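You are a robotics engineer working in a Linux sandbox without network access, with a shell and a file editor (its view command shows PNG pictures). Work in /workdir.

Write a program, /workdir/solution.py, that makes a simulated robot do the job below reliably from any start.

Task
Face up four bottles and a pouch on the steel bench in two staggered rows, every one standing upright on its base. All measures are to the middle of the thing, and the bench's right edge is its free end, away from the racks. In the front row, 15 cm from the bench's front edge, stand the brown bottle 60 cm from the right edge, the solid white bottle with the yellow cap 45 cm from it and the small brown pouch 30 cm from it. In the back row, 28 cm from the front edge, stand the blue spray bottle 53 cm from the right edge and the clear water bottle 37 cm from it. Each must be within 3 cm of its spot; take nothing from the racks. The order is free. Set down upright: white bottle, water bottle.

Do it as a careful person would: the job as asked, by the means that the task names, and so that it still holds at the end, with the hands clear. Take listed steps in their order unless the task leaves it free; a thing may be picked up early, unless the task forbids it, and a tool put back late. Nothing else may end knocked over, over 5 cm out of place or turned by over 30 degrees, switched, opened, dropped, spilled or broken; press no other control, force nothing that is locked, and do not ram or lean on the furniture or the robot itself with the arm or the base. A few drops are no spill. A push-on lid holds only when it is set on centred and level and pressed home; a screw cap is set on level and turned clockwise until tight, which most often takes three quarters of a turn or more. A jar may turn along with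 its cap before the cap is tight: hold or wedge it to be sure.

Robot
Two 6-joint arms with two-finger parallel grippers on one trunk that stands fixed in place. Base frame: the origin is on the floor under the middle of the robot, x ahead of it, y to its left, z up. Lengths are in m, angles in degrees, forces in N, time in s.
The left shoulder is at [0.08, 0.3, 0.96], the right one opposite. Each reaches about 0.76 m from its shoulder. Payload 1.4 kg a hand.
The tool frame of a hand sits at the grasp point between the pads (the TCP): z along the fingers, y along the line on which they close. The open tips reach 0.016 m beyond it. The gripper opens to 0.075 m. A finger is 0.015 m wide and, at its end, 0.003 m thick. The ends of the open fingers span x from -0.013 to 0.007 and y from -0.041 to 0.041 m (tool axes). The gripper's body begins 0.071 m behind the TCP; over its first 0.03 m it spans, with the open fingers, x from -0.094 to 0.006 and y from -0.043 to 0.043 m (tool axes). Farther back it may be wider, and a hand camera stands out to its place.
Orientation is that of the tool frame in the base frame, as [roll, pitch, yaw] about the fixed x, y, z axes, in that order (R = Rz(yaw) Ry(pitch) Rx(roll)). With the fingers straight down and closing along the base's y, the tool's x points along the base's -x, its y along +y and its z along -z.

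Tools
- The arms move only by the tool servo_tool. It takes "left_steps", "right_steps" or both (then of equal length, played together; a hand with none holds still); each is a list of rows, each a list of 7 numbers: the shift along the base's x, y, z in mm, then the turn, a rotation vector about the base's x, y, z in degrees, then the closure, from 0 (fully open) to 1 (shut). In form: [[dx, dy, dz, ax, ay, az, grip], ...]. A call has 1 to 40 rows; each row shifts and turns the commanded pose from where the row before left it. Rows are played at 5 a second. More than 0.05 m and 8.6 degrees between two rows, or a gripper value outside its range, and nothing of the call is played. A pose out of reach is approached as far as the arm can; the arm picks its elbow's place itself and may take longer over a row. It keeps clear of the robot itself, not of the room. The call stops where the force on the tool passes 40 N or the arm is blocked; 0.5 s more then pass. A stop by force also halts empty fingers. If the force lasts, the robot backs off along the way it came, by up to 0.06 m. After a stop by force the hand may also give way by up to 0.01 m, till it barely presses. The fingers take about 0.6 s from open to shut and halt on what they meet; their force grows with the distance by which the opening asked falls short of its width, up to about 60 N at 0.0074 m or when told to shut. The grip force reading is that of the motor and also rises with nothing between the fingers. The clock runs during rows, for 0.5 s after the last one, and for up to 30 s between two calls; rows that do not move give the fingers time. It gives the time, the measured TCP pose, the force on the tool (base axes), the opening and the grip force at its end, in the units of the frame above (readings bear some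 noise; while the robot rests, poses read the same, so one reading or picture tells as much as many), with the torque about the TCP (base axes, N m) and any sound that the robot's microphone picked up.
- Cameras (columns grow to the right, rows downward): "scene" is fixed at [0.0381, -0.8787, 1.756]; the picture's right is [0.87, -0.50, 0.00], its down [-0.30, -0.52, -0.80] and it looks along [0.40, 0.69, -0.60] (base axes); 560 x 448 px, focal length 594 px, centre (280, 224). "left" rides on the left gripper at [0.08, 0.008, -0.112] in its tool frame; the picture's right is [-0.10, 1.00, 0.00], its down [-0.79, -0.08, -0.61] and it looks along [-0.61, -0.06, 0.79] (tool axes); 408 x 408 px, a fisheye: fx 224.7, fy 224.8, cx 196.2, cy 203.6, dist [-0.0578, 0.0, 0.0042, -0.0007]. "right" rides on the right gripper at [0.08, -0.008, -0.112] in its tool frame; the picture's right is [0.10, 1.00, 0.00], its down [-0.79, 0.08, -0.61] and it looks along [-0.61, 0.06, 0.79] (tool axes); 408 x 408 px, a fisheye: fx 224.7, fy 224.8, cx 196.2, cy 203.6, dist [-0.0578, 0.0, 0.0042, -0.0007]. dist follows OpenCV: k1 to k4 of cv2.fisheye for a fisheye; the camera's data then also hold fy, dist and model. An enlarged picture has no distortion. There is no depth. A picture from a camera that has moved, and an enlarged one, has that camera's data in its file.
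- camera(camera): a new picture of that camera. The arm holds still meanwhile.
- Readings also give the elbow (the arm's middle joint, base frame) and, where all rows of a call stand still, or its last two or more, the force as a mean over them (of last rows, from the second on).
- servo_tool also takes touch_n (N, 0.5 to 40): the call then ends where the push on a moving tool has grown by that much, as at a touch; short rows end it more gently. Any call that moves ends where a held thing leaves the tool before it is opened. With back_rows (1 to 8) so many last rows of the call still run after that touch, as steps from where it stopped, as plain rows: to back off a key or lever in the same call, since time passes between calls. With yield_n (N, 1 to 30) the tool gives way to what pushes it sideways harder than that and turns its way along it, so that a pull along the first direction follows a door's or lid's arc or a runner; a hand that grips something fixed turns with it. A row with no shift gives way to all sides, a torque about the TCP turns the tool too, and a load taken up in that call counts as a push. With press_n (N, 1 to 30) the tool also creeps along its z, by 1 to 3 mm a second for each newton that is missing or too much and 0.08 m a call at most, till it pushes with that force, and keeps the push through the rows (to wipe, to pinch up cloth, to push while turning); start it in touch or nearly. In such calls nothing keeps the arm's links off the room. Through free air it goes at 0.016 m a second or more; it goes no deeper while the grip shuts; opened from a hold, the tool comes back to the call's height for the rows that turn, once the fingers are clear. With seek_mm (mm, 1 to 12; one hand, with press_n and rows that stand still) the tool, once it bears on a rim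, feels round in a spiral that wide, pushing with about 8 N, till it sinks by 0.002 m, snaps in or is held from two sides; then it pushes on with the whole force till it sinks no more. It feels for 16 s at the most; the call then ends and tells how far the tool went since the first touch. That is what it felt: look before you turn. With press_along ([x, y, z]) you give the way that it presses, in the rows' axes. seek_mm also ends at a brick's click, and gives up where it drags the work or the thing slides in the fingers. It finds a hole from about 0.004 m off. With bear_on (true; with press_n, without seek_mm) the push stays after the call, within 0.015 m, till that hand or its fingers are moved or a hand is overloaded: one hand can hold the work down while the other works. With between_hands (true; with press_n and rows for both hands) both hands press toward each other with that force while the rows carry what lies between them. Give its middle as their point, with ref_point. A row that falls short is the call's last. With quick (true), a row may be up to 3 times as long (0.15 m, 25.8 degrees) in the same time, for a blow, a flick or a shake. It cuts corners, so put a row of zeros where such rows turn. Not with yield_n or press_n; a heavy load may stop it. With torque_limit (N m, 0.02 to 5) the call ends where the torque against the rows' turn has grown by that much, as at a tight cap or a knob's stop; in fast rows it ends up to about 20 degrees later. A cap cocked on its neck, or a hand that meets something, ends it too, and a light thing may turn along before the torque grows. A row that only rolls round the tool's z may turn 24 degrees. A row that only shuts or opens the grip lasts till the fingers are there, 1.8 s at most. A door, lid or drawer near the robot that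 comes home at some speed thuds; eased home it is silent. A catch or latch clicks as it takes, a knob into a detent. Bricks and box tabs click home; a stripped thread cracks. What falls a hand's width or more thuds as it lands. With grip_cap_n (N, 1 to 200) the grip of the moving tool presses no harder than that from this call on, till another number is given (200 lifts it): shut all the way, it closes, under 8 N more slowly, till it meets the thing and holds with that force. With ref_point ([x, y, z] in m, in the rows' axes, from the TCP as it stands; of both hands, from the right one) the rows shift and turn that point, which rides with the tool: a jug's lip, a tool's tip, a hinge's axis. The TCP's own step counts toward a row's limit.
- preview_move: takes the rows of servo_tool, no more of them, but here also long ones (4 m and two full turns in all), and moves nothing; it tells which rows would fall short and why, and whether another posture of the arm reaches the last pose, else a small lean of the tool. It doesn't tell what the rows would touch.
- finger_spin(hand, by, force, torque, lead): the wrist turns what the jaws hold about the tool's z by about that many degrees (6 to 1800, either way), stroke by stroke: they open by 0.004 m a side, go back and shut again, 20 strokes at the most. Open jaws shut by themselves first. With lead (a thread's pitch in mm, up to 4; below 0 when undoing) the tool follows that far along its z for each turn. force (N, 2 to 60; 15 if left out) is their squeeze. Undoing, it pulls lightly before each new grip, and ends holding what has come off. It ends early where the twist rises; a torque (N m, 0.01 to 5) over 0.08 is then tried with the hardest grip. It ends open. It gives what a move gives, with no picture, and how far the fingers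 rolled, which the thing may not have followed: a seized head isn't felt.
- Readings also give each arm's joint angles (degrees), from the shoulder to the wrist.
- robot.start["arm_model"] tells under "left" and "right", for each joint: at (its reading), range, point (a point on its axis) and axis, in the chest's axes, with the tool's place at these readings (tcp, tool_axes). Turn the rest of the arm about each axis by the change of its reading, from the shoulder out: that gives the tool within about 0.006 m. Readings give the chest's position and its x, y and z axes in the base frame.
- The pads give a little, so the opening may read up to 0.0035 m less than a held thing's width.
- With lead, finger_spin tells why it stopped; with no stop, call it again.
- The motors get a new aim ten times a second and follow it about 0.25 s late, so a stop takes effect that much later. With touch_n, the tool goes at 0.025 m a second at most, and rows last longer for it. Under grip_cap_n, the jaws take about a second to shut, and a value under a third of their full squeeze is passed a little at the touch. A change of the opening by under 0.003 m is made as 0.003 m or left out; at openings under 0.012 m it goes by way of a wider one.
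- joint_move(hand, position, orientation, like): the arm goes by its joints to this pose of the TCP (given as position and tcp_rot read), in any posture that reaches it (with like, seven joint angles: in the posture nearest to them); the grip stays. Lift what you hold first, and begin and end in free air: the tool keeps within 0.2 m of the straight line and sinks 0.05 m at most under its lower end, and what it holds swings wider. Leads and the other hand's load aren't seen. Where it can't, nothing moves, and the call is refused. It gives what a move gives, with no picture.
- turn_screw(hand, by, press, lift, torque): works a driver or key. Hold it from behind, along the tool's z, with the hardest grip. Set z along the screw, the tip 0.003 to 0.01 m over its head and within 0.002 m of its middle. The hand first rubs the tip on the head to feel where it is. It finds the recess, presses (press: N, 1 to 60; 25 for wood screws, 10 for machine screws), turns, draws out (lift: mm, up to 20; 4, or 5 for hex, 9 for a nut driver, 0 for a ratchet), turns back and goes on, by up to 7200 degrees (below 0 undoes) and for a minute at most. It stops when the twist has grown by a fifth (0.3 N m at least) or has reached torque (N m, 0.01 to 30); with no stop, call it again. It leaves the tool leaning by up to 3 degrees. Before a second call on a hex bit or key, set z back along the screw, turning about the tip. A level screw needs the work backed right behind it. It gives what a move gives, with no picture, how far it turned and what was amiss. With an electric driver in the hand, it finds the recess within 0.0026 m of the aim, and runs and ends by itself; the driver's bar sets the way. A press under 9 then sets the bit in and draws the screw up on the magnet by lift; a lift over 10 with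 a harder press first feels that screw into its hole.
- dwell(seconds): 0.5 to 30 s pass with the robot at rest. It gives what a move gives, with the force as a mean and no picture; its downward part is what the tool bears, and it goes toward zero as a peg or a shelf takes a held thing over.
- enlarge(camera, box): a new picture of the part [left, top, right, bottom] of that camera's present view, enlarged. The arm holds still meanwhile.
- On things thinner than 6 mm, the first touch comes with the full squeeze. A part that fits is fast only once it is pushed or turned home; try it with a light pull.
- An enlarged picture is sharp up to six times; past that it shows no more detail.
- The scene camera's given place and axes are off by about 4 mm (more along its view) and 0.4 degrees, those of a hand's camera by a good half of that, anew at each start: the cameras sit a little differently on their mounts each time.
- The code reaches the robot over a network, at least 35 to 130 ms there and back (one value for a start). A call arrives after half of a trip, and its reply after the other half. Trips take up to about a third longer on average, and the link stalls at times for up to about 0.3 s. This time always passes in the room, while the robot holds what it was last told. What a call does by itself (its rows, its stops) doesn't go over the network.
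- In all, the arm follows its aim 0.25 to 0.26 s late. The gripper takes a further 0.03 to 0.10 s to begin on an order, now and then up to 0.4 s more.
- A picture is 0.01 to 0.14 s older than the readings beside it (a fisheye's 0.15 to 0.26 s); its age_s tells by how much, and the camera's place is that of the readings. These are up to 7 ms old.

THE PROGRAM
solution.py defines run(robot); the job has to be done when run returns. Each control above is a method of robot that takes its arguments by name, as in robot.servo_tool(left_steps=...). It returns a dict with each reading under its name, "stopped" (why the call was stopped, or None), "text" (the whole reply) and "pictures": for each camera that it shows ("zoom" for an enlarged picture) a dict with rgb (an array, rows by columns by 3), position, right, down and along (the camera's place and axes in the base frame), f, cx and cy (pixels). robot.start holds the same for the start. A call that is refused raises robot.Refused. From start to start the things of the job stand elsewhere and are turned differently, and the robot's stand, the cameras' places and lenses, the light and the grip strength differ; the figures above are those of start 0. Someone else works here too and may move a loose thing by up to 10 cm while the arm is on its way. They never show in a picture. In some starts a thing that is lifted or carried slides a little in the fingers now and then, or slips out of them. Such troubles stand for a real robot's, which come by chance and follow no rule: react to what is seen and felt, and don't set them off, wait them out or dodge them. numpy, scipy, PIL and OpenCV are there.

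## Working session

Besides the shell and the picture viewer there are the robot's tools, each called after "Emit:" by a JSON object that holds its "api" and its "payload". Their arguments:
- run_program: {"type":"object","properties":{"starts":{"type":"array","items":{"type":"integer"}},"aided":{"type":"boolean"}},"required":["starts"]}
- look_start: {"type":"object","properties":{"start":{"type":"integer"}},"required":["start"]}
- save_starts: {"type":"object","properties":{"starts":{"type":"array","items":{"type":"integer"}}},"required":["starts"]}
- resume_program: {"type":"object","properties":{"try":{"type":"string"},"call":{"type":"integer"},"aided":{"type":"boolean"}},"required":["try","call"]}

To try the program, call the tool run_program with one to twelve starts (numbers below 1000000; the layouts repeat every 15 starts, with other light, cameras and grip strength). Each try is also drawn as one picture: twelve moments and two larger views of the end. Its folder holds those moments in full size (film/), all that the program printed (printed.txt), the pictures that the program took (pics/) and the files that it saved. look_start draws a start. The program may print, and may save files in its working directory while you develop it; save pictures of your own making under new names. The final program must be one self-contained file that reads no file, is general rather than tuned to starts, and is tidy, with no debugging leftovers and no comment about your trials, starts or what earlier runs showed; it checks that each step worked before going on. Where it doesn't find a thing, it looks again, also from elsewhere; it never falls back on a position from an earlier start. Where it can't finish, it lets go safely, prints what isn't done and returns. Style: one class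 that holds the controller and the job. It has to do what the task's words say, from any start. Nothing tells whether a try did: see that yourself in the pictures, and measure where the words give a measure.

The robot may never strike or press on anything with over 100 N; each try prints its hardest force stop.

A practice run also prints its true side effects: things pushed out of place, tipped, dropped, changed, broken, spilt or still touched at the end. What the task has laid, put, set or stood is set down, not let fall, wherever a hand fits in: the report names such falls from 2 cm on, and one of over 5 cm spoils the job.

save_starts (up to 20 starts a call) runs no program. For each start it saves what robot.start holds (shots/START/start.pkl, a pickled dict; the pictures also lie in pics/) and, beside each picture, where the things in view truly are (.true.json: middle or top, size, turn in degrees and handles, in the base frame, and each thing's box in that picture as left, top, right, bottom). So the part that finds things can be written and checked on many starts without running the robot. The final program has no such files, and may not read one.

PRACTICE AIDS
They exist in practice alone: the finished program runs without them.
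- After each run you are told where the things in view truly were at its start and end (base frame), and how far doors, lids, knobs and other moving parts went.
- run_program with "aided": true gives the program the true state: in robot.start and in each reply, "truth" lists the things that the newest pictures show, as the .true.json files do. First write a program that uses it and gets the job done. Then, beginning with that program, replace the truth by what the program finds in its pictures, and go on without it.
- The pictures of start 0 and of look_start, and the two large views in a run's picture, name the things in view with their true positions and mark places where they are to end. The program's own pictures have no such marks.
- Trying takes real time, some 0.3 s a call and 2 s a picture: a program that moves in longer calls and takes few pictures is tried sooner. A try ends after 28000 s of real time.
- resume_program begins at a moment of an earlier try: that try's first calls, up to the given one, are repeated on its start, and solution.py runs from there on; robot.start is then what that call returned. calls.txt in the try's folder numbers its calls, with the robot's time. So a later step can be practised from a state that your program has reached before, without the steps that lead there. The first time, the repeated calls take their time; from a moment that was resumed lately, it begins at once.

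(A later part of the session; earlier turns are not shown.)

View /workdir/pics/al.png

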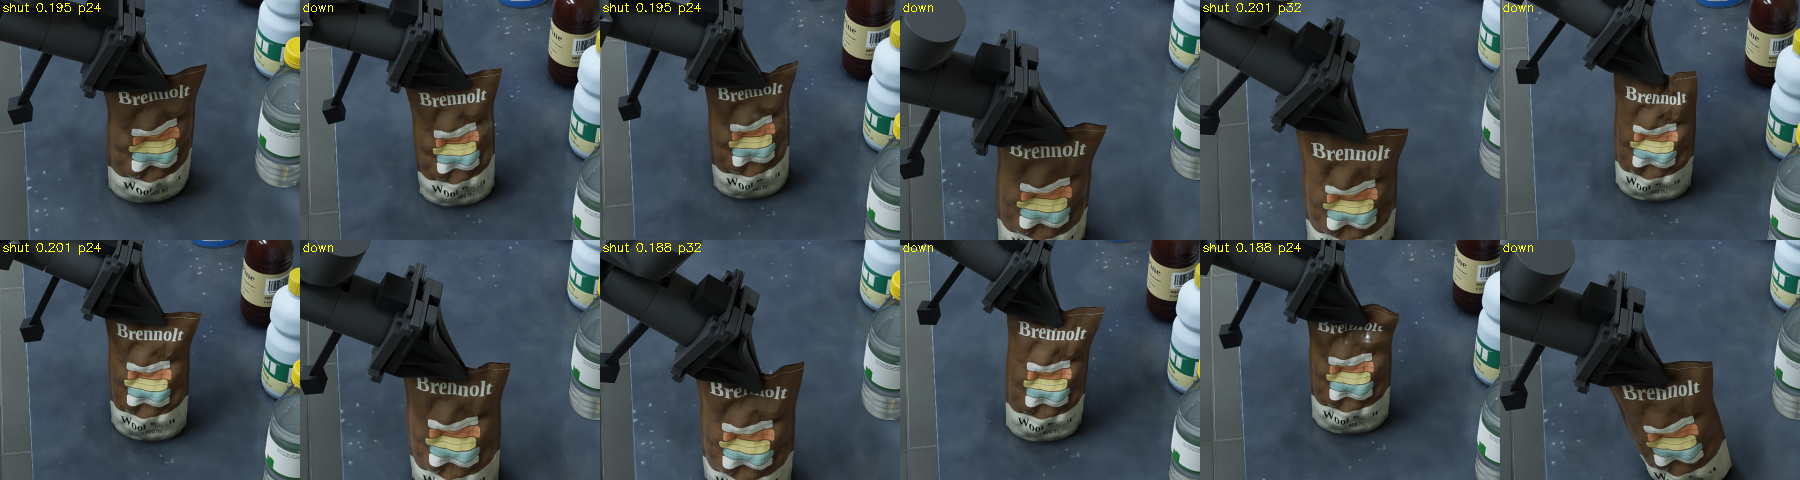

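```bash
cd /workdir && cat build.sh && cat src/head.py src/init.py src/plan.py
```

```text
#!/bin/bash
cd /workdir; touch src/see.py
cat src/head.py src/init.py src/plan.py src/move.py src/see.py src/job.py > final.py
if [ -n "$1" ]; then cat final.py src/$1.py > solution.py; else cp final.py solution.py; fi
python3 -c "import ast;ast.parse(open('solution.py').read())"
"""Faces up four bottles and a pouch in two staggered rows on the steel bench.

The things and the bench's corner are found by matching coloured shape models to the
pictures. Each thing is taken by its top, carried just clear of the bench and set down;
after every move the robot looks again and plans anew.

A pose is [x, y, z, yaw, pitch] of the TCP, with the pitch in degrees below the level.
A place is [x, y, yaw] of a thing that stands on the bench.
"""
import heapq
import itertools
from collections import namedtuple
from types import SimpleNamespace

import cv2
import numpy as np
from scipy.ndimage import distance_transform_edt
from scipy.spatial.transform import Rotation

# spot: from the bench's front edge and from its right edge. weight: N.
# hold: height of the grasp. gap: finger openings that go with a good hold.
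# profile: rows of (height, half length, half thickness, shift along the length, colour
# from this row up to the next).
Thing = namedtuple('Thing', 'spot weight hold gap pitches profile')
THINGS = {
    'brown bottle': Thing((.15, .60), 5.3, .177, (.021, .036), (0, 8, 16, 24), (
        (0, .032, .032, 0, 'dark'), (.040, .034, .034, 0, 'label'),
        (.105, .034, .034, 0, 'dark'), (.128, .033, .033, 0, 'dark'),
        (.147, .027, .027, 0, 'dark'), (.161, .013, .013, 0, 'dark'),
        (.167, .015, .015, 0, 'cap'), (.186, .015, .015, 0, None))),
    'white bottle': Thing((.15, .45), 5.6, .188, (.021, .036), (0, 8, 16, 24), (
        (0, .031, .031, 0, 'white'), (.018, .0345, .0345, 0, 'label'),
        (.039, .034, .034, 0, 'green'), (.074, .034, .034, 0, 'white'),
        (.102, .0335, .0335, 0, 'white'), (.114, .029, .029, 0, 'white'),
        (.128, .0335, .0335, 0, 'white'), (.156, .0315, .0315, 0, 'white'),
        (.176, .0145, .0145, 0, 'yellow'), (.198, .015, .015, 0, None))),
    'pouch': Thing((.15, .30), 6.2, .195, (.0007, .02), (24, 32, 40), (
        (0, .046, .027, 0, 'brown'), (.070, .048, .031, 0, 'brown'),
        (.137, .049, .019, 0, 'brown'), (.185, .056, .007, 0, 'brown'),
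        (.212, .057, .002, 0, None))),
    'spray bottle': Thing((.28, .53), 5.0, .223, (.016, .031), (0, 8, 16, 24), (
        (0, .040, .026, .005, 'blue'), (.048, .044, .024, .005, 'blue'),
        (.087, .035, .020, .005, 'blue'), (.132, .024, .020, .005, 'clear'),
        (.178, .015, .016, .005, 'navy'), (.200, .014, .012, .005, 'navy'),
        (.212, .036, .0125, .011, 'navy'), (.238, .034, .0125, .002, None))),
    'water bottle': Thing((.28, .37), 4.6, .205, (.021, .038), (0, 8, 16, 24), (
        (0, .031, .031, 0, 'clear'), (.063, .0325, .0325, 0, 'paper'),
        (.109, .0325, .0325, 0, 'clear'), (.135, .031, .031, 0, 'clear'),
        (.190, .0125, .0125, 0, 'clear'), (.195, .0155, .0155, 0, 'yellow'),
        (.214, .0155, .0155, 0, None))),
}
# Mean and spread of the logarithms of brightness, red over green and blue over green.
COLOURS = {
    'dark': ((3.45, .30, -.06), (.40, .14, .30)),
    'label': ((4.9, 0, -.27), (.80, .11, .06)),
    'cap': ((5.25, -.03, -.04), (.18, .10, .04)),
    'white': ((5.25, -.13, .08), (.25, .16, .05)),
    'green': ((4.3, -.78, -.18), (1., .23, .10)),
    'yellow': ((4.8, .10, -1.), (1., .13, .22)),
    'clear': ((4.85, -.08, -.01), (.17, .14, .04)),
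    'paper': ((5.25, -.08, 0), (.15, .11, .05)),
    'blue': ((4.6, -.64, .45), (1., .19, .11)),
    'navy': ((4.35, -.37, .77), (1., .45, .17)),
    'brown': ((4.1, .23, -.30), (.80, .07, .17)),
}
FLAT = ('spray bottle', 'pouch')    # these have to be taken along their length

BENCH_TOP = 0.9
SLAB = 0.028                        # thickness of the bench's top
UP = np.array([0., 0., 1.])
SIDES = {'left': 1, 'right': -1}
UPPER_ARM, FOREARM = 0.264, 0.2522
STIFFNESS = (10, 80, 80)            # N m per radian of the wrist, elbow and shoulder
# Balls (x, y, z, radius, in tool axes) that cover an open finger and the rest of the hand.
FINGER = np.array([[-.003, .041, .008, .009], [-.009, .046, -.016, .014],
                   [-.015, .050, -.048, .020], [-.050, .050, -.048, .020]])
HAND = np.array([[-.017, .022, -.085, .024], [-.017, -.022, -.085, .024],
                 [-.044, 0, -.120, .032], [-.044, 0, -.166, .034],
                 [.005, 0, -.125, .010], [.030, 0, -.125, .010], [.055, 0, -.125, .010],
                 [.090, 0, -.122, .025]])
VOXEL = 0.004
LIFT = 0.028                        # carrying height
STAND_OFF = 0.075                   # from where a thing is looked at and approached
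LEAST_ROOM = 0.008                  # no way with less clearance is taken
BARRED = 100                        # the cost of such a way
MOST_MOVES = 18
EDGE = .002
SHARP = 3.
EDGE_WEIGHT = 1.
PRIOR = .01
BASE = .25
FOUND = .1
HAND_ERROR = np.array([3, 3, 2.5, .007, .007, .006])
LIP = .004
# Poses of the left hand, mirrored for the right one, from which the bench is looked over.
# The first is the hand's rest.
LOOKOUTS = ((.25, .3, 1.1, 0, 33), (.27, .3, 1.2, 0, 35), (.26, .18, 1.15, -5, 33),
            (.28, .42, 1.16, 0, 33))


class FacingJob:
    """The controller of both arms and the job that they do."""

    def __init__(self, robot):
        self.robot = robot
        self.reading = robot.start
        self.aims = {hand: self.measured(hand) for hand in SIDES}
        self.poses = {hand: np.array([*self.aims[hand][0], 0, 90]) for hand in SIDES}
        self.grips = {hand: 0. for hand in SIDES}
        # How each hand is truly turned and shifted from where its motors read it.
        self.errors = {hand: np.zeros(6) for hand in SIDES}
        self.fields = {name: self.distance_field(name) for name in THINGS}
        self.templates = {name: self.template(name) for name in THINGS}
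        self.random = np.random.default_rng(0)
        self.places = {}
        self.seen = set()
        self.corner = None

    # ------------------------------------------------------------------ the arm's model

    @staticmethod
    def heading(yaw):
        yaw = np.radians(yaw)
        return np.stack([np.cos(yaw), np.sin(yaw), 0 * yaw], -1)

    def axes(self, poses):
        """The tool's axes, as columns."""
        ahead, pitch = self.heading(poses[..., 3]), np.radians(poses[..., 4:])
        return np.stack([-np.sin(pitch) * ahead - np.cos(pitch) * UP, np.cross(UP, ahead),
                         np.cos(pitch) * ahead - np.sin(pitch) * UP], -1)

    def posture(self, hand, poses):
        """The wrist, elbow and shoulder joints, their common axis, and the strain of the
        pose: 0 when it is easy, rising toward the joints' limits, infinite beyond them."""
        def unit(v):
            return v / np.linalg.norm(v, axis=-1, keepdims=True)

        def dot(a, b):
            return np.sum(a * b, -1, keepdims=True)

        axes = self.axes(poses)
        knuckle = poses[..., :3] - axes @ [.044, 0, .1663]
        foot = np.array([.06, .3 * SIDES[hand], .96])
        out = unit((knuckle - foot) * [1, 1, 0])
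        hinge = np.cross(UP, out)
        sideways = dot(axes[..., 2], hinge)
        link = unit(axes[..., 2] - sideways * hinge)
        wrist, shoulder = knuckle - .074 * link, foot + .02 * out
        span = np.linalg.norm(wrist - shoulder, axis=-1, keepdims=True)
        chord = (wrist - shoulder) / span
        along = (span ** 2 + UPPER_ARM ** 2 - FOREARM ** 2) / (2 * span)
        rise = np.sqrt(np.maximum(UPPER_ARM ** 2 - along ** 2, 0))
        elbow = shoulder + along * chord + rise * np.cross(chord, hinge)
        fore = wrist - elbow
        bend = np.degrees(np.arctan2(dot(np.cross(fore, link), hinge), dot(fore, link))) - 13.8
        near = np.concatenate([(span - .49) / .023, (.24 - span) / .06, (abs(bend) - 65) / 17,
                               (abs(sideways) - .6) / .3,
                               (.09 - dot(knuckle - foot, out)) / .05], -1).max(-1).clip(0)
        return (wrist, elbow, shoulder), hinge, np.where(near < 1, near ** 2, np.inf)

    def braced(self, hand, pose, load):
        """The position and turn to ask for so that the soft arm sags to the pose under a load."""
        joints, hinge, _ = self.posture(hand, pose)
        position, turn = pose[:3], Rotation.from_matrix(self.axes(pose))
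        for joint, stiffness in zip(joints, STIFFNESS):
            lever = np.cross(hinge, UP) @ (pose[:3] - joint)
            back = Rotation.from_rotvec(-hinge * load * lever / stiffness)
            position, turn = joint + back.apply(position - joint), back * turn
        return position, turn

    def balls(self, hand, poses, shut=False):
        """Centres and radii of balls that cover the hand and the forearm."""
        finger = FINGER - [0, .022 * shut, 0, 0]
        local = np.concatenate([finger, finger * [1, -1, 1, 1], HAND])
        centres = poses[..., None, :3] + local[:, :3] @ np.swapaxes(self.axes(poses), -1, -2)
        (wrist, elbow, _), _, _ = self.posture(hand, poses)
        arm = np.stack([wrist + share * (elbow - wrist) for share in (0, .2, .4, .7, 1)], -2)
        return np.concatenate([centres, arm], -2), np.append(local[:, 3], [.038] * 5)

    # ------------------------------------------------------------------ planning

    @staticmethod
    def section(name, heights):
        """Half length, half thickness and shift of a thing at these heights."""
        table = np.array([row[:4] for row in THINGS[name].profile])
        return [np.interp(heights, table[:, 0], table[:, k]) for k in (1, 2, 3)]

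    def distance_field(self, name):
        """Distances to a thing on a grid along it, across it and up from the bench."""
        x, y, z = VOXEL * np.mgrid[0:34, 0:28, 0:80]
        length, thickness, shift = self.section(name, z)
        inside = np.hypot((x - length - shift + thickness).clip(0), y) <= thickness
        return VOXEL * distance_transform_edt(~inside | (z > THINGS[name].profile[-1][0]))

    def room(self, balls, name, place):
        """The clearance between a thing and each of several sweeps of balls."""
        centres, radii = balls
        ahead = self.heading(place[2])
        frame = np.array([ahead, np.cross(UP, ahead), UP], np.float32) / VOXEL
        cells = abs((centres - np.float32([*place[:2], BENCH_TOP])) @ frame.T) + .5
        field = self.fields[name]
        cells = np.minimum(cells.astype(int), np.array(field.shape) - 1)
        gaps = field[cells[..., 0], cells[..., 1], cells[..., 2]] - radii
        return gaps.reshape(len(gaps), -1).min(1)

    @staticmethod
    def risk(room):
        return ((.04 - room).clip(0) / .018) ** 3 + BARRED * (room < LEAST_ROOM)

    @staticmethod
    def curve(start, middle, end, shares):
        """Poses along the parabola through three poses."""
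        t = np.asarray(shares)[:, None]
        start, middle, end = (pose[..., None, :] for pose in (start, middle, end))
        return start + t * (end - start) + 4 * t * (1 - t) * (middle - (start + end) / 2)

    def backed(self, poses, distance):
        """The poses drawn back level from what the fingers point at."""
        poses = np.array(poses)
        poses[..., :3] -= distance * self.heading(poses[..., 3])
        return poses

    def ways(self, name, place, spot):
        """The ways within reach of moving a thing to a spot, for each hand: the poses of
        pick, mid-carry and set-down, their costs, and the balls that they sweep."""
        thing = THINGS[name]
        yaws = np.arange(-60, 61, 10)
        if name in FLAT:
            yaws = (place[2] + 90) % 180 - 90 + np.array([-10, 0, 10])
        yaw, turn, pitch, bow = np.array(list(itertools.product(
            yaws, np.arange(-45, 46, 15), thing.pitches, (-.04, 0, .04)))).T
        level = np.full(len(yaw), BENCH_TOP + thing.hold)
        pick = np.stack([place[0] + 0 * yaw, place[1] + 0 * yaw, level, yaw, pitch], -1)
        put = np.stack([spot[0] + 0 * yaw, spot[1] + 0 * yaw, level, yaw + turn, pitch], -1)
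        middle = (pick + put) / 2
        stride = np.subtract(spot[:2], place[:2])
        length = np.linalg.norm(stride)
        middle[:, :2] += np.outer(bow, [-stride[1], stride[0]]) / max(length, .1)
        keys = np.stack([pick, middle, put], 1)
        carry = self.curve(pick, middle, put, np.linspace(0, 1, 5 + int(length / .03)))
        carry[..., 2] += LIFT
        ends = np.concatenate([self.backed(keys[:, ::2], STAND_OFF * share)
                               for share in (0, .5, 1)], 1)
        askew = (yaw - place[2] + 90) % 180 - 90 if name in FLAT else 0
        cost = 1 + length + 3 * abs(bow) + (turn / 42) ** 2 + (askew / 20) ** 2
        found = []
        for hand in SIDES:
            strain = self.posture(hand, np.concatenate([carry, ends], 1))[2].max(1)
            able = np.isfinite(strain)
            if able.any():
                low = carry[able] - [0, 0, LIFT / 2, 0, 0]
                sweeps = [self.balls(hand, ends[able]), self.balls(hand, low, True),
                          self.load_balls(name, place, low)]
                sweeps = [(centres.astype(np.float32), radii) for centres, radii in sweeps]
                found.append((hand, keys[able], cost[able] + strain[able], sweeps))
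        return found

    def load_balls(self, name, place, carry):
        """Balls that cover a thing that is carried along these poses."""
        heights = np.array([.06, .13, THINGS[name].hold])
        length, thickness, _ = self.section(name, heights)
        ahead = self.heading(place[2] + carry[..., 3] - carry[:, :1, 3])
        centres = [carry[..., :3] + (height - THINGS[name].hold) * UP + side * reach * ahead
                   for height, reach in zip(heights, length - thickness) for side in (-1, 1)]
        return np.stack(centres, -2), np.repeat(thickness, 2)

    def best_way(self, name, spot, places, cache, hands=SIDES):
        """The cheapest way to move a thing among the others: cost, hand, key poses."""
        move = (name, tuple(places[name]), tuple(spot))
        if move not in cache:
            cache[move] = self.ways(*move)
        best = (BARRED, None, None)
        for hand, keys, costs, sweeps in cache[move]:
            if hand not in hands:
                continue
            for other, place in places.items():
                pair = (move, hand, other, tuple(place))
                if other != name and pair not in cache:
                    cache[pair] = self.risk(np.min([self.room(balls, other, place)
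                                                    for balls in sweeps], 0))
                costs = costs + cache.get(pair, 0)
            if costs.min() < best[0]:
                best = (costs.min(), hand, keys[costs.argmin()])
        return best

    def spot(self, name):
        """Where a thing belongs, in the base frame."""
        return self.on_bench(*THINGS[name].spot)

    def on_bench(self, inward, leftward):
        ahead = self.heading(self.corner[2])
        return (self.corner[:2] + np.multiply.outer(inward, ahead[:2])
                + np.multiply.outer(leftward, np.cross(UP, ahead)[:2]))

    def bench_measures(self, points):
        """Distances from the bench's front edge and right edge."""
        ahead = self.heading(self.corner[2])
        return (points[..., :2] - self.corner[:2]) @ np.array([ahead, np.cross(UP, ahead)])[:, :2].T

    def side_spots(self, name):
        """Spots near a thing, well inside the bench's edges, where it can wait."""
        inward, leftward = np.meshgrid([.12, .33], np.arange(.10, .85, .095))
        spots = self.on_bench(inward.ravel(), leftward.ravel())
        away = np.linalg.norm(spots - self.places[name][:2], axis=1)
        return spots[(away > .05) & (away < .28)]

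    def plan(self, open_jobs):
        """The cheapest list of moves (thing, spot) that brings these things to their spots.
        Things may first be put aside, even those that already stand right."""
        names, cache = list(self.places), {}
        stops = {name: [self.places[name]] + [np.append(spot, self.places[name][2]) for spot in
                                              (self.spot(name), *self.side_spots(name))]
                 for name in names}

        def left(state):
            return sum(at != 1 and (at > 1 or name in open_jobs) for name, at in zip(names, state))

        queue, done = [(0, 0, (0,) * len(names), [], True)], set()
        while queue and len(done) < 1500:
            _, cost, state, moves, priced = heapq.heappop(queue)
            if not priced:
                before, name, to = moves[-1]
                places = {other: stops[other][at] for other, at in zip(names, before)}
                price, hand, _ = self.best_way(name, stops[name][to][:2], places, cache)
                if hand:
                    cost += price
                    heapq.heappush(queue, (cost + 1.5 * left(state), cost, state, moves, True))
            elif not left(state):
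                self.debug = (cost, cache, stops, names, moves)
                return [(name, stops[name][to][:2]) for _, name, to in moves]
            elif state not in done:
                done.add(state)
                for k, name in enumerate(names):
                    targets = [1] if state[k] > 1 or (state[k] == 0 and name in open_jobs) else []
                    targets += range(2, len(stops[name])) if state[k] == 0 else []
                    for to in targets:
                        after = state[:k] + (to,) + state[k + 1:]
                        heapq.heappush(queue, (cost + 1.5 + 1.5 * left(after), cost, after,
                                               moves + [(state, name, to)], False))
        return []

    def route(self, hand, start, end):
        """The best pose for the empty hand to go by between two poses, and its cost."""
        shifts = np.array(list(itertools.product((0, -.05, -.1, -.17), (-.1, -.05, 0, .05, .1),
                                                 (0, .04, .08, .13), (0,), (0,))))
        vias = np.concatenate([start + share * (end - start) + shifts
                               for share in (.05, .35, .65, .95)])
        t = np.linspace(0, 1, 13)[1:, None]
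        poses = np.concatenate([start + t * (vias[:, None] - start),
                                vias[:, None] + t * (end - vias[:, None])], 1)
        cost = self.posture(hand, poses[:, 1:-1])[2].max(1)
        cost += 2 * sum(np.linalg.norm((vias - pose)[:, :3], axis=1) for pose in (start, end))
        balls = self.balls(hand, poses)
        for name, place in self.places.items():
            at_ends = self.room(self.balls(hand, np.array([[start, end]])), name, place)
            cost += self.risk(self.room(balls, name, place) + (.02 - at_ends).clip(0))
        return vias[cost.argmin()], cost.min()
```

```bash
cd /workdir && cat src/move.py src/job.py src/dev.py
```

```text
    # ------------------------------------------------------------------ moving

    def measured(self, hand):
        return (np.array(self.reading[hand + '_position']),
                Rotation.from_euler('xyz', self.reading[hand + '_tcp_rot'], degrees=True))

    def measured_pose(self, hand):
        """The pose at which a hand truly stands."""
        (position, turn), error = self.measured(hand), self.errors[hand]
        _, across, along = (Rotation.from_rotvec(error[:3], degrees=True) * turn).as_matrix().T
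        return np.array([*position + error[3:], np.degrees(np.arctan2(-across[0], across[1])),
                         np.degrees(np.arcsin(-along[2]))])

    def gap(self, hand):
        return self.reading[hand + '_finger_gap']

    def steps(self, hand, poses, loads):
        """The shifts (mm) and turns that take the hand's aim along these poses."""
        steps, error = [], self.errors[hand]
        for pose, load in zip(poses, loads):
            position, turn = self.braced(hand, pose, load)
            position = position - error[3:]
            turn = Rotation.from_rotvec(-error[:3], degrees=True) * turn
            steps.append([*(position - self.aims[hand][0]) * 1000,
                          *(turn * self.aims[hand][1].inv()).as_rotvec(degrees=True)])
            self.aims[hand] = position, turn
        self.poses[hand] = np.array(poses[-1])
        return np.array(steps)

    def play(self, paths, loads=itertools.repeat(0)):
        """Sends each hand along its poses, one a row; tells whether all rows were played."""
        steps = np.array([self.steps(hand, poses, loads) for hand, poses in paths.items()])
        sizes = np.linalg.norm(steps.reshape(len(paths), -1, 2, 3), axis=-1) / [48, 8.3]
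        parts = sizes.max((0, 2)).astype(int) + 1
        steps = np.repeat(steps / parts[:, None], parts, 1).tolist()
        for first in range(0, parts.sum(), 40):
            self.reading = self.robot.servo_tool(**{
                hand + '_steps': [row + [self.grips[hand]] for row in rows[first:first + 40]]
                for hand, rows in zip(paths, steps)})
            if self.reading['stopped'] or 'out of reach' in self.reading['text']:
                for hand in paths:
                    self.take_stock(hand)
                return False
        return True

    def take_stock(self, hand):
        """Takes the pose at which a hand has come to rest as its aim."""
        self.aims[hand], self.poses[hand] = self.measured(hand), self.measured_pose(hand)

    @staticmethod
    def eased(count):
        t = np.arange(1, count + 1) / count
        return (t + t * t * (3 - 2 * t)) / 2

    def line(self, start, end, step):
        change = end - start
        count = max(np.linalg.norm(change[:3]) / step, np.linalg.norm(change[3:]) / 5.5, 1)
        return [start + share * change for share in self.eased(int(np.ceil(count)))] + [end]

    def go(self, hand, *ends, step=.033):
        """Moves the hand in straight lines through these poses."""
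        poses = [self.poses[hand]]
        for end in ends:
            poses += self.line(poses[-1], end, step)
        return self.play({hand: poses[1:]})

    def travel(self, hand, end, must=False):
        """Takes the empty hand to a pose, around the things."""
        via, cost = self.route(hand, self.poses[hand], end)
        return (must or cost < BARRED) and self.go(hand, via, end)

    def set_grip(self, hand, grip):
        self.grips[hand] = grip
        return self.play({hand: [self.poses[hand]] * 2})

    @staticmethod
    def mirrored(hand, pose):
        return np.array(pose) * [1, SIDES[hand], 1, SIDES[hand], 1]

    def retire(self, hand, lookout=LOOKOUTS[0]):
        """Takes the empty hand to one of its lookouts."""
        pose = self.mirrored(hand, lookout)
        for _ in range(3):
            if np.allclose(self.poses[hand], pose) or self.travel(hand, pose, must=True):
                break

    def raise_hands(self):
        """Brings both hands from the start to their rest, up past the bench's edge."""
        paths = {}
        for hand, start in self.poses.items():
            above = np.array([.27, start[1], max(start[2], 1.), 0, 85])
            paths[hand] = self.line(start, above, .033) + self.line(above, self.mirrored(hand, LOOKOUTS[0]), .033)
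        count = max(len(path) for path in paths.values())
        self.play({hand: path + path[-1:] * (count - len(path)) for hand, path in paths.items()})

    def withdraw(self, hand):
        """Opens the hand, draws it back from what it held and takes it to its rest."""
        if self.grips[hand]:
            stalled = not self.set_grip(hand, 0.)
            if stalled or np.linalg.norm(self.measured(hand)[0] - self.aims[hand][0]) > .025:
                self.take_stock(hand)
            self.go(hand, self.backed(self.poses[hand], STAND_OFF), step=.018)
        self.retire(hand)

    def grasp(self, hand, name, pose):
        """Closes on a thing from the stand-off; tells whether the fingers hold it."""
        if not self.go(hand, pose, step=.016):
            return False
        trimmed = pose + np.append((pose - self.measured_pose(hand))[:3].clip(-.012, .012), [0, 0])
        return self.go(hand, trimmed) and self.set_grip(hand, 1.) and self.holds(hand, name)

    def holds(self, hand, name):
        low, high = THINGS[name].gap
        return low <= self.gap(hand) <= high

    def carry(self, hand, name, keys):
        """Lifts, carries and sets down in one go, bracing the arm against the weight."""
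        count = int(np.clip(max(np.linalg.norm((keys[2] - keys[0])[:2]) / .013,
                                abs(keys[2, 3] - keys[0, 3]) / 3), 4, 26))
        heights = [0, 0, .2, .55, .85, 1] + [1] * count + [.75, .45, .2, 0, -.1, -.1, -.1, -.1]
        loads = [.3, .6, .85, 1, 1, 1] + [1] * count + [1, 1, 1, 1, .8, .55, .25, 0]
        poses = self.curve(*keys, [0] * 6 + list(self.eased(count)) + [1] * 8)
        poses[:, 2] += LIFT * np.array(heights)
        return self.play({hand: poses}, THINGS[name].weight * np.array(loads))

    # ------------------------------------------------------------------ the job

    def changed(self, before, limit):
        """Whether any thing is gone from where it was, or was not there before."""
        return set(before) != set(self.places) or any(
            np.linalg.norm(self.places[name][:2] - place[:2]) > limit
            for name, place in before.items())

    def approach(self, name, spot):
        """Brings a hand before a thing and looks at it from there, following it if it has
        been moved. Gives the hand and the key poses of the move, or None for the poses."""
        hand = None
        for _ in range(4):
            _, able, keys = self.best_way(name, spot, self.places, {}, [hand] if hand else SIDES)
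            hand = able or hand
            if not able or not self.travel(hand, self.backed(keys[0], STAND_OFF)):
                break
            before = dict(self.places)
            if not self.look_closely(hand, name):
                break
            if not self.changed(before, .02):
                keys[:2, :2] += np.outer([1, .5], self.places[name][:2] - keys[0, :2])
                return hand, keys
        return hand, None

    def move_thing(self, name, spot):
        """Moves a thing to a spot; tells whether the hand felt that it went as planned."""
        hand, keys = self.approach(name, spot)
        done = keys is not None and self.grasp(hand, name, keys[0])
        done = done and self.carry(hand, name, keys) and self.holds(hand, name)
        if done:
            yaw = self.places[name][2] + keys[2, 3] - keys[0, 3]
            self.places[name] = np.append(spot, yaw)
        if hand:
            self.withdraw(hand)
        return done

    def misses(self):
        """How far each thing that was seen is from its spot."""
        return {name: np.linalg.norm(place[:2] - self.spot(name))
                for name, place in self.places.items()}

    def run(self):
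        self.raise_hands()
        self.survey()
        moves, tries = [], dict.fromkeys(THINGS, 0)
        for _ in range(MOST_MOVES):
            if not moves:
                moves = self.plan({name for name, miss in self.misses().items()
                                   if miss > (.015 if tries[name] < 2 else .021)})
            if not moves:
                break
            name, spot = moves.pop(0)
            done = self.move_thing(name, spot)
            tries[name] += done and np.allclose(spot, self.spot(name))
            expected = dict(self.places)
            self.survey()
            if not done or self.changed(expected, .015):
                moves = []
        print({name: round(miss, 3) for name, miss in self.misses().items()})


def run(robot):
    FacingJob(robot).run()


import pickle, time
np.set_printoptions(precision=3, suppress=True, linewidth=200)
NAME={'pine disinfectant bottle':'brown bottle','fabric whitener bottle':'white bottle','glass cleaner spray bottle':'spray bottle','water bottle':'water bottle','small wool wash pouch':'pouch'}
class Spy:
    """Passes calls on, and keeps the truth and the pictures."""
    def __init__(s,robot):
        s.r=robot;s.start=robot.start;s.T={};s.log=[];s.tag='';s.last=robot.start;s.t0=time.time();s.out=open('log.txt','w');s.corner=None;s.held=None;s.note(robot.start)
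        s.Refused=robot.Refused
    def say(s,*a): print('%5.1f r%4d'%(s.last['clock'],time.time()-s.t0),*a,file=s.out,flush=True)
    def note(s,o):
        for t in o.get('truth',[]):
            if t['name'] in NAME:
                n=NAME[t['name']]
                if n in s.T and n!=s.held and np.linalg.norm(np.subtract(t['centre'],s.T[n]['centre']))>.004: s.say('MOVED',n,s.T[n]['centre'],t['centre'],t.get('tilt'),'tcp',s.last['left_position'],s.last['right_position'])
                s.T[n]=t
            if t['name']=='bench front strip': s.corner=np.array([t['top'][0]-.13,t['top'][1]-.69,0])
    def __getattr__(s,k):
        def call(**kw):
            o=getattr(s.r,k)(**kw)
            if 'clock' in o: s.last=o
            s.note(o)
            if o.get('stopped'): s.say('STOPPED',o['stopped'])
            for l in o['text'].split('\n'):
                if 'sound' in l or 'thud' in l or 'out of reach' in l: s.say(l)
            if o.get('pictures'):
                s.log.append((s.tag,dict(o,all=dict(s.T),corner=s.corner,read={k:v for k,v in s.last.items() if k not in('pictures','truth','arm_model')})))
            return o
        return call
    def save(s): pickle.dump(s.log,open('log.pkl','wb'))
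def tyaw(t):
    if 'yaw' in t: return t['yaw']
    c=np.array(t['corners']);d=c[0]-c[2];return round((np.degrees(np.arctan2(d[1],d[0]))+90)%180-90)
class Dev(FacingJob):
    def true(s,n):
        t=s.robot.T.get(n);return (np.array(t['centre']),t.get('tilt'),tyaw(t)) if t else (np.zeros(3),None,None)
    def plan(s,jobs):
        m=super().plan(jobs);s.robot.say('plan',[(n[:5],s.bench_measures(p).round(2).tolist()) for n,p in m]);return m
    def locate(s,views,target=None):
        seen=super().locate(views,target);T=s.robot.T
        s.robot.say('  see',' '.join('%s %.1f(%.0f,%.0f%s)'%(n[:3],s.worth[n],*((s.places[n][:2]-(s.true(n)[0][:2] if T else 0))*1000),',%.0f'%(s.places[n][2]-(s.true(n)[2] or 0)) if n in FLAT else '') if n in s.places else n[:3]+' ?' for n in THINGS),*[v.camera[0]+str((v.error*[1,1,1,1e3,1e3,1e3]).round().astype(int).tolist()).replace(' ','') for v in views[1:]],'' if len(seen)==5 else 'UNSEEN %s'%(set(THINGS)-seen))
        return seen
    def find_corner(s,views):
        super().find_corner(views);s.robot.say('corner',s.corner,s.robot.corner,np.round(s.edge_worth,2))
    def survey(s):
        s.robot.tag='survey';super().survey()
    def look_closely(s,h,n):
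        s.robot.tag='close '+n;s.close_worth=None;ok=super().look_closely(h,n)
        if not ok or s.close_worth<.25: s.robot.say('CLOSE LOOK',n,ok,s.close_worth)
        return ok
    def grasp(s,h,n,pose):
        s.robot.held=n;c0=s.true(n)[0];ok=super().grasp(h,n,pose);c,tilt,_=s.true(n)
        if s.robot.T: s.robot.tag='held';s.robot.camera(camera='scene');c,tilt,_=s.true(n)
        s.robot.say('grasp',n,h,pose,ok,'gap',s.gap(h),'err',((s.measured_pose(h)-pose)[:3]*1000).round(),'pushed',((c-c0)*1000).round(),tilt);s.z0=c0[2];return ok
    def carry(s,h,n,keys):
        ok=super().carry(h,n,keys);c,tilt,_=s.true(n)
        s.robot.say('carry',keys[2],ok,'gap',s.gap(h),'err',((s.measured_pose(h)-keys[2])[:3]*1000).round(),*(['thing',((c-[*keys[2,:2],s.z0])*1000).round(),tilt] if s.robot.T else []));return ok
    def move_thing(s,n,spot):
        ok=super().move_thing(n,spot);c,tilt,yaw=s.true(n);s.robot.held=None
        s.robot.say('moved',n,ok,*(['off',((c[:2]-spot)*1000).round(),tilt,yaw] if s.robot.T else []));s.robot.save();return ok
def run(robot):
    spy=Spy(robot);job=Dev(spy)
    try: job.run()
    finally:
        spy.save()
        if spy.T: print('true misses',{n[:5]:((job.true(n)[0][:2]-spy.corner[:2]-THINGS[n].spot)*1000).round().tolist() for n in THINGS})
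```

```bash
cd /workdir && cat src/see.py
```

```text
    # ------------------------------------------------------------------ seeing

    def template(self, name):
        """Pairs of points, one inside a patch of colour and one outside it, by which a
        thing is known. A point is (height, share of the section to the side, share of it
        toward the eye, step to the side, step up). Each pair comes wide, to compare
        colours, and narrow, to find the edge between them."""
        profile = THINGS[name].profile
        colours = sorted({row[4] for row in profile[:-1]})
        top, pairs = profile[-1][0], []
        for z in [*np.arange(.004, top - .02, .006), *np.arange(top - .018, top - .002, .002)]:
            colour = [row[4] for row in profile if row[0] <= z][-1]
            for side in (-1, 1):
                share = .45 + z * 77 % .45
                pairs.append((colour, (z, side * share, np.sqrt(1 - share ** 2), 0, 0),
                              (z, side, 0, side * (.95 - share) * .025, 0),
                              (z, side, 0, -side * EDGE, 0), (z, side, 0, side * EDGE, 0)))
        for below, above in zip((None, *profile), profile):
            z = above[0]
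            for colour, way in ((above[4], 1), (below and below[4], -1)):
                if colour and not (below and below[4] == above[4]):
                    for k, share in enumerate(np.linspace(-.7, .7, 12 if z == top else 6)):
                        rim, step = (z, share, np.sqrt(1 - share ** 2), 0), .003 * (1 + k % 3)
                        pairs.append((colour, (*rim, way * step), (*rim, -way * step),
                                      (*rim, way * EDGE), (*rim, -way * EDGE)))
        layers = np.array([colours.index(pair[0]) for pair in pairs])
        return colours, layers, np.array([pair[1:] for pair in pairs]).swapaxes(0, 1)

    def template_points(self, name, places, eye, pick=np.s_[:, :]):
        """The template's points in the base frame, for each of these places of the thing."""
        z, side, front, step, rise = np.moveaxis(self.templates[name][2][pick], -1, 0)
        length, thickness, shift = self.section(name, z)
        places = np.asarray(places)[..., None, None, :]
        x, y, yaw = places[..., 0], places[..., 1], np.radians(places[..., 2])
        bearing = np.arctan2(eye[1] - y, eye[0] - x) - yaw
        if eye[2] > BENCH_TOP + z.max():
            front = np.where(z == z.max(), -front, front)
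        toward = np.cos(bearing) / length + 1j * np.sin(bearing) / thickness
        unit = toward / abs(toward) * (front + 1j * side)
        local = shift + length * unit.real + 1j * (thickness * unit.imag + step * np.exp(1j * bearing))
        flat = x + 1j * y + local * np.exp(1j * yaw)
        return np.stack(np.broadcast_arrays(flat.real, flat.imag, BENCH_TOP + z + rise), -1)

    @staticmethod
    def camera_pose(view, errors=None):
        """The camera's place and axes, given the hand's errors: a turn, then a shift."""
        errors = view.error if errors is None else errors
        turn = Rotation.from_rotvec(errors[..., :3], degrees=True).as_matrix()
        picture = view.picture
        return (view.pivot + errors[..., 3:] + turn @ (picture['position'] - view.pivot),
                turn @ np.array([picture['right'], picture['down'], picture['along']]).T)

    def pixels(self, view, points, errors=None):
        """Columns and rows at which points show, for one or for several errors."""
        eye, axes = self.camera_pose(view, errors)
        local = np.float32(points.reshape(-1, 3)) @ np.float32(axes) - np.float32(eye[..., None, :] @ axes)
        x, y, z = np.moveaxis(local, -1, 0).reshape((3, *eye.shape[:-1], *points.shape[:-1]))
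        picture, off = view.picture, np.sqrt(x * x + y * y) + 1e-9
        if picture.get('model') == 'fisheye':
            angle = np.minimum(np.arctan2(off, z), 1.5)
            scale = angle * np.polyval(np.float32([*picture['dist'][::-1], 1]), angle * angle) / off
        else:
            scale = 1 / np.maximum(z, .01)
        return picture['cx'] + picture['f'] * scale * x, picture['cy'] + picture['f'] * scale * y

    @staticmethod
    def sample(image, columns, rows):
        flat = [np.float32(a).reshape(-1, a.shape[-1]) for a in (columns, rows)]
        values = cv2.remap(image, *flat, cv2.INTER_LINEAR, borderValue=(np.nan,) * 3)
        return values.reshape(columns.shape + image.shape[2:])

    def take_view(self, camera):
        """A new picture, with its colours sorted and the robot's own parts marked."""
        picture = self.robot.camera(camera=camera)['pictures'][camera]
        view = SimpleNamespace(camera=camera, picture=picture, error=np.zeros(6), pivot=np.zeros(3))
        if camera in SIDES:
            view.pivot, view.error = self.measured(camera)[0], self.errors[camera]
        rgb = cv2.GaussianBlur(np.float32(picture['rgb']), (0, 0), .8) + 10
        view.tones = np.log(np.dstack([rgb.mean(2), rgb[..., 0] / rgb[..., 1], rgb[..., 2] / rgb[..., 1]]))
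        view.shades = np.sqrt(rgb)
        view.likeness = {colour: 1 / (1 + (np.square((view.tones - np.float32(mean)) / np.float32(spread)).sum(2) / 5) ** 2)
                         for colour, (mean, spread) in COLOURS.items()}
        view.blocked = np.ones(rgb.shape[:2], np.uint8)
        view.blocked[1:-1, 1:-1] = 0
        if camera in SIDES:
            rows, columns = np.indices(view.blocked.shape)
            view.blocked[np.hypot(columns - picture['cx'], rows - picture['cy']) > picture['f']] = 1
        ring = Rotation.random(60, 0).apply(UP)
        for hand in SIDES:
            for centre, radius in zip(*self.balls(hand, self.measured_pose(hand))):
                if (centre - picture['position']) @ picture['along'] > 1.2 * radius:
                    self.cover(view.blocked, view, centre + radius * ring)
        return view

    def cover(self, mask, view, points):
        corners = np.stack(self.pixels(view, points), -1).reshape(-1, 2)
        cv2.fillConvexPoly(mask, cv2.convexHull(np.int32(corners.round())), 1)

    def hidden(self, view, places):
        """The parts of a view that the robot and these things take up."""
        mask, eye = view.blocked.copy(), self.camera_pose(view)[0]
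        for name, place in places.items():
            self.cover(mask, view, self.template_points(name, place, eye, np.s_[3:]))
        return mask > 0

    def layers(self, view, name, others):
        """The likeness to each of a thing's colours, stacked, and the picture's shades;
        both are unknown where something else is in the way."""
        unknown = np.where(self.hidden(view, others), np.float32(np.nan), np.float32(0))
        return (np.concatenate([view.likeness[colour] + unknown for colour in self.templates[name][0]]),
                view.shades + unknown[..., None])

    def contrast(self, shades, columns, rows):
        """How clear an edge runs between the two points of each pair, from 0 to 1."""
        sides = self.sample(shades, columns, rows)
        step = np.sqrt(np.square(sides[..., 0, :, :] - sides[..., 1, :, :]) @ np.float32([1, 1, 1]))
        return step / (step + SHARP)

    def agreement(self, name, layers, columns, rows, pick=np.s_[:]):
        """How well the pixels agree with the template, and which share of it is in view."""
        likeness, shades = layers
        stacked = rows[..., :2, :].clip(0, len(shades) - 1) + len(shades) * self.templates[name][1][pick]
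        sides = self.sample(likeness, columns[..., :2, :], stacked)
        votes = sides[..., 0, :] - sides[..., 1, :]
        if rows.shape[-2] > 2:
            votes += EDGE_WEIGHT * self.contrast(shades, columns[..., 2:, :], rows[..., 2:, :])
        return np.nansum(votes, -1) / votes.shape[-1], np.isfinite(votes).mean(-1)

    def climb(self, score, start, spread, count, rounds):
        """The values near the start that score best, by narrowing random search."""
        best, scatter = np.array(start, float), np.diag(spread)
        for _ in range(rounds):
            steps = self.random.standard_normal((count, len(scatter))) @ scatter
            elite = steps[np.argsort(score(best + steps))[-count // 8:]]
            best += elite.mean(0)
            scatter = (elite - .5 * elite.mean(0)) / np.sqrt(len(elite))
        return best

    def in_front(self, view, name, places):
        """The other things that are nearer to the camera than this one."""
        eye = view.picture['position'][:2]
        away = {other: np.linalg.norm(place[:2] - eye) for other, place in places.items()}
        return {other: place for other, place in places.items() if away[other] < away[name]}

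    def align(self, view, places, target):
        """Finds how the hand that took a view truly stood, from the things in it."""
        eye, likely = self.camera_pose(view)[0], .7 * self.errors[view.camera]
        marks = [(name, self.template_points(name, place, eye),
                  self.layers(view, name, self.in_front(view, name, places)))
                 for name, place in places.items()]

        def score(errors, pick=np.s_[:]):
            total = -PRIOR * np.square((errors - likely) / HAND_ERROR).sum(-1)
            for name, points, layers in marks:
                fit, seen = self.agreement(name, layers, *self.pixels(view, points[:, pick], errors), pick)
                total += (fit - BASE * seen) * (3 if name == target else 1)
            return total

        rough = self.climb(lambda errors: score(errors, np.s_[::5]), view.error, HAND_ERROR, 400, 4)
        view.error = self.climb(score, rough, HAND_ERROR * [.25, .25, .25, .7, .7, .7], 120, 9)

    def evidence(self, name, views, others):
        """A function that tells how much the views speak for a thing standing at given places."""
        layers = [self.layers(view, name, others(view)) for view in views]

        def score(places, rough=False):
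            total, pick = 0, np.s_[:2, ::3] if rough else np.s_[:, :]
            for view, layer in zip(views, layers):
                points = self.template_points(name, places, self.camera_pose(view)[0], pick)
                fit, seen = self.agreement(name, layer, *self.pixels(view, points), pick[1])
                total = total + fit - (.3 if rough else 1) * BASE * seen
            return total
        return score

    def refine(self, name, score, place, spread):
        return self.climb(score, place, [spread, spread, 1500 * spread * (name in FLAT)], 48, 5)

    def search(self, name, views, places):
        """The likeliest place of a thing on the whole bench."""
        others = {other: place for other, place in places.items() if other != name}
        score = self.evidence(name, views, lambda view: others)
        grid = np.array(list(itertools.product(np.arange(.3, .85, .012), np.arange(-.6, .6, .012),
                                               (-60, 0, 60) if name in FLAT else (0,))))
        rough, tries = score(grid, True), []
        for _ in range(3):
            tries.append(grid[rough.argmax()])
            rough[np.linalg.norm((grid - tries[-1])[:, :2], axis=1) < .04] = -np.inf
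        tries = [self.refine(name, score, place, .012) for place in tries]
        if name in places:
            tries.append(self.refine(name, score, places[name], .006))
        worth = score(tries)
        if name in places:
            worth[-1] += FOUND
        return tries[worth.argmax()], worth.max()

    def locate(self, views, target=None):
        """Updates the places from these views, of which the first is the scene camera's.
        Gives the names of the things that were seen."""
        places = dict(self.places)
        for name in THINGS:
            place, worth = self.search(name, views[:1], places)
            if worth > 1.5 * FOUND:
                places[name] = place
        for view in views[1:]:
            self.align(view, places, None)
        for name in THINGS:
            places[name] = self.search(name, views, places)[0]
        seen = set()
        self.worth = {}
        for name in THINGS:
            score = self.evidence(name, views, lambda view: self.in_front(view, name, places))
            places[name] = self.refine(name, score, places[name], .004)
            self.worth[name] = score(places[name])
            if self.worth[name] > FOUND:
                self.places[name] = places[name]
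                seen.add(name)
        for view in views[1:]:
            self.align(view, self.places, target)
            self.errors[view.camera] = view.error
        return seen

    def edge_votes(self, view, shades, corners, front, errors=None):
        """How clearly a view shows the front or the right edge of a bench with these corners."""
        ahead = self.heading(corners[..., 2, None, None])
        along, out = (np.cross(UP, ahead), -ahead) if front else (ahead, np.cross(ahead, UP))
        start = (corners * [1, 1, 0])[..., None, None, :]
        points = (start + np.linspace(.01, .9 if front else .5, 48)[:, None] * along
                  + np.array([-.003, .003, -.007, .007])[:, None, None] * out)
        facing = np.sum((view.picture['position'] - start) * out, -1)[..., 0, 0] > .05
        total = 0
        for level, shown in ((BENCH_TOP, True), (BENCH_TOP - SLAB, facing)):
            sides = self.sample(shades, *self.pixels(view, points + level * UP, errors))
            steps = np.nan_to_num(sides[..., ::2, :, :] - sides[..., 1::2, :, :])
            steps /= np.linalg.norm(steps, axis=-1, keepdims=True) + 1.5
            stretches = steps.reshape(*steps.shape[:-2], 4, 12, 3).mean(-2)
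            total = total + shown * np.linalg.norm(stretches, axis=-1).mean((-1, -2))
        return total

    def find_corner(self, views):
        """Finds the bench's front edge and right edge; tells whether both showed clearly."""
        clear = [np.where(cv2.dilate(np.uint8(self.hidden(view, self.places)), np.ones((11, 11)))[..., None],
                          np.float32(np.nan), view.shades) for view in views]

        def edge(corners, front):
            return sum(self.edge_votes(view, shades, corners, front) for view, shades in zip(views, clear))

        nearest = np.min(list(self.places.values()), 0)[:2] - .02
        grid = np.array(list(itertools.product(nearest[0] - np.arange(0, .35, .004), [nearest[1]],
                                               np.arange(-10, 10.1, 1))))
        votes = edge(grid, True)
        corner = grid[votes.argmax()]
        self.edge_worth = [votes.max(), votes[abs(grid[:, 0] - corner[0]) > .015].max()]
        grid = corner - np.outer(np.arange(0, .45, .003), np.cross(UP, self.heading(corner[2])))
        votes = edge(grid, False)
        self.edge_worth += [votes.max(), votes[abs(grid[:, 1] - grid[votes.argmax(), 1]) > .025].max()]
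        corner = self.climb(lambda corners: edge(corners, True) + edge(corners, False),
                            grid[votes.argmax()], [.003, .003, .4], 48, 5)
        if min(edge(corner, True), edge(corner, False)) > .3:
            self.corner = corner + [LIP, LIP, 0]

    def survey(self):
        """Looks over the bench, and again from elsewhere while something isn't found."""
        for lookout in LOOKOUTS:
            for hand in SIDES:
                self.retire(hand, lookout)
            views = [self.take_view(camera) for camera in ('scene', *SIDES)]
            self.seen = self.locate(views)
            if self.corner is None and len(self.seen) >= 3:
                self.find_corner(views)
            if self.corner is not None and self.seen == set(THINGS):
                break
        for hand in SIDES:
            self.retire(hand)

    def look_closely(self, hand, name):
        """Looks at a thing from just before it; tells whether the hand's camera shows it."""
        views = [self.take_view(camera) for camera in ('scene', hand)]
        if name not in self.locate(views, name):
            return False
        score = self.evidence(name, views[1:], lambda view: self.in_front(view, name, self.places))
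        self.close_worth = score(self.places[name])
        return score(self.places[name]) > FOUND
```

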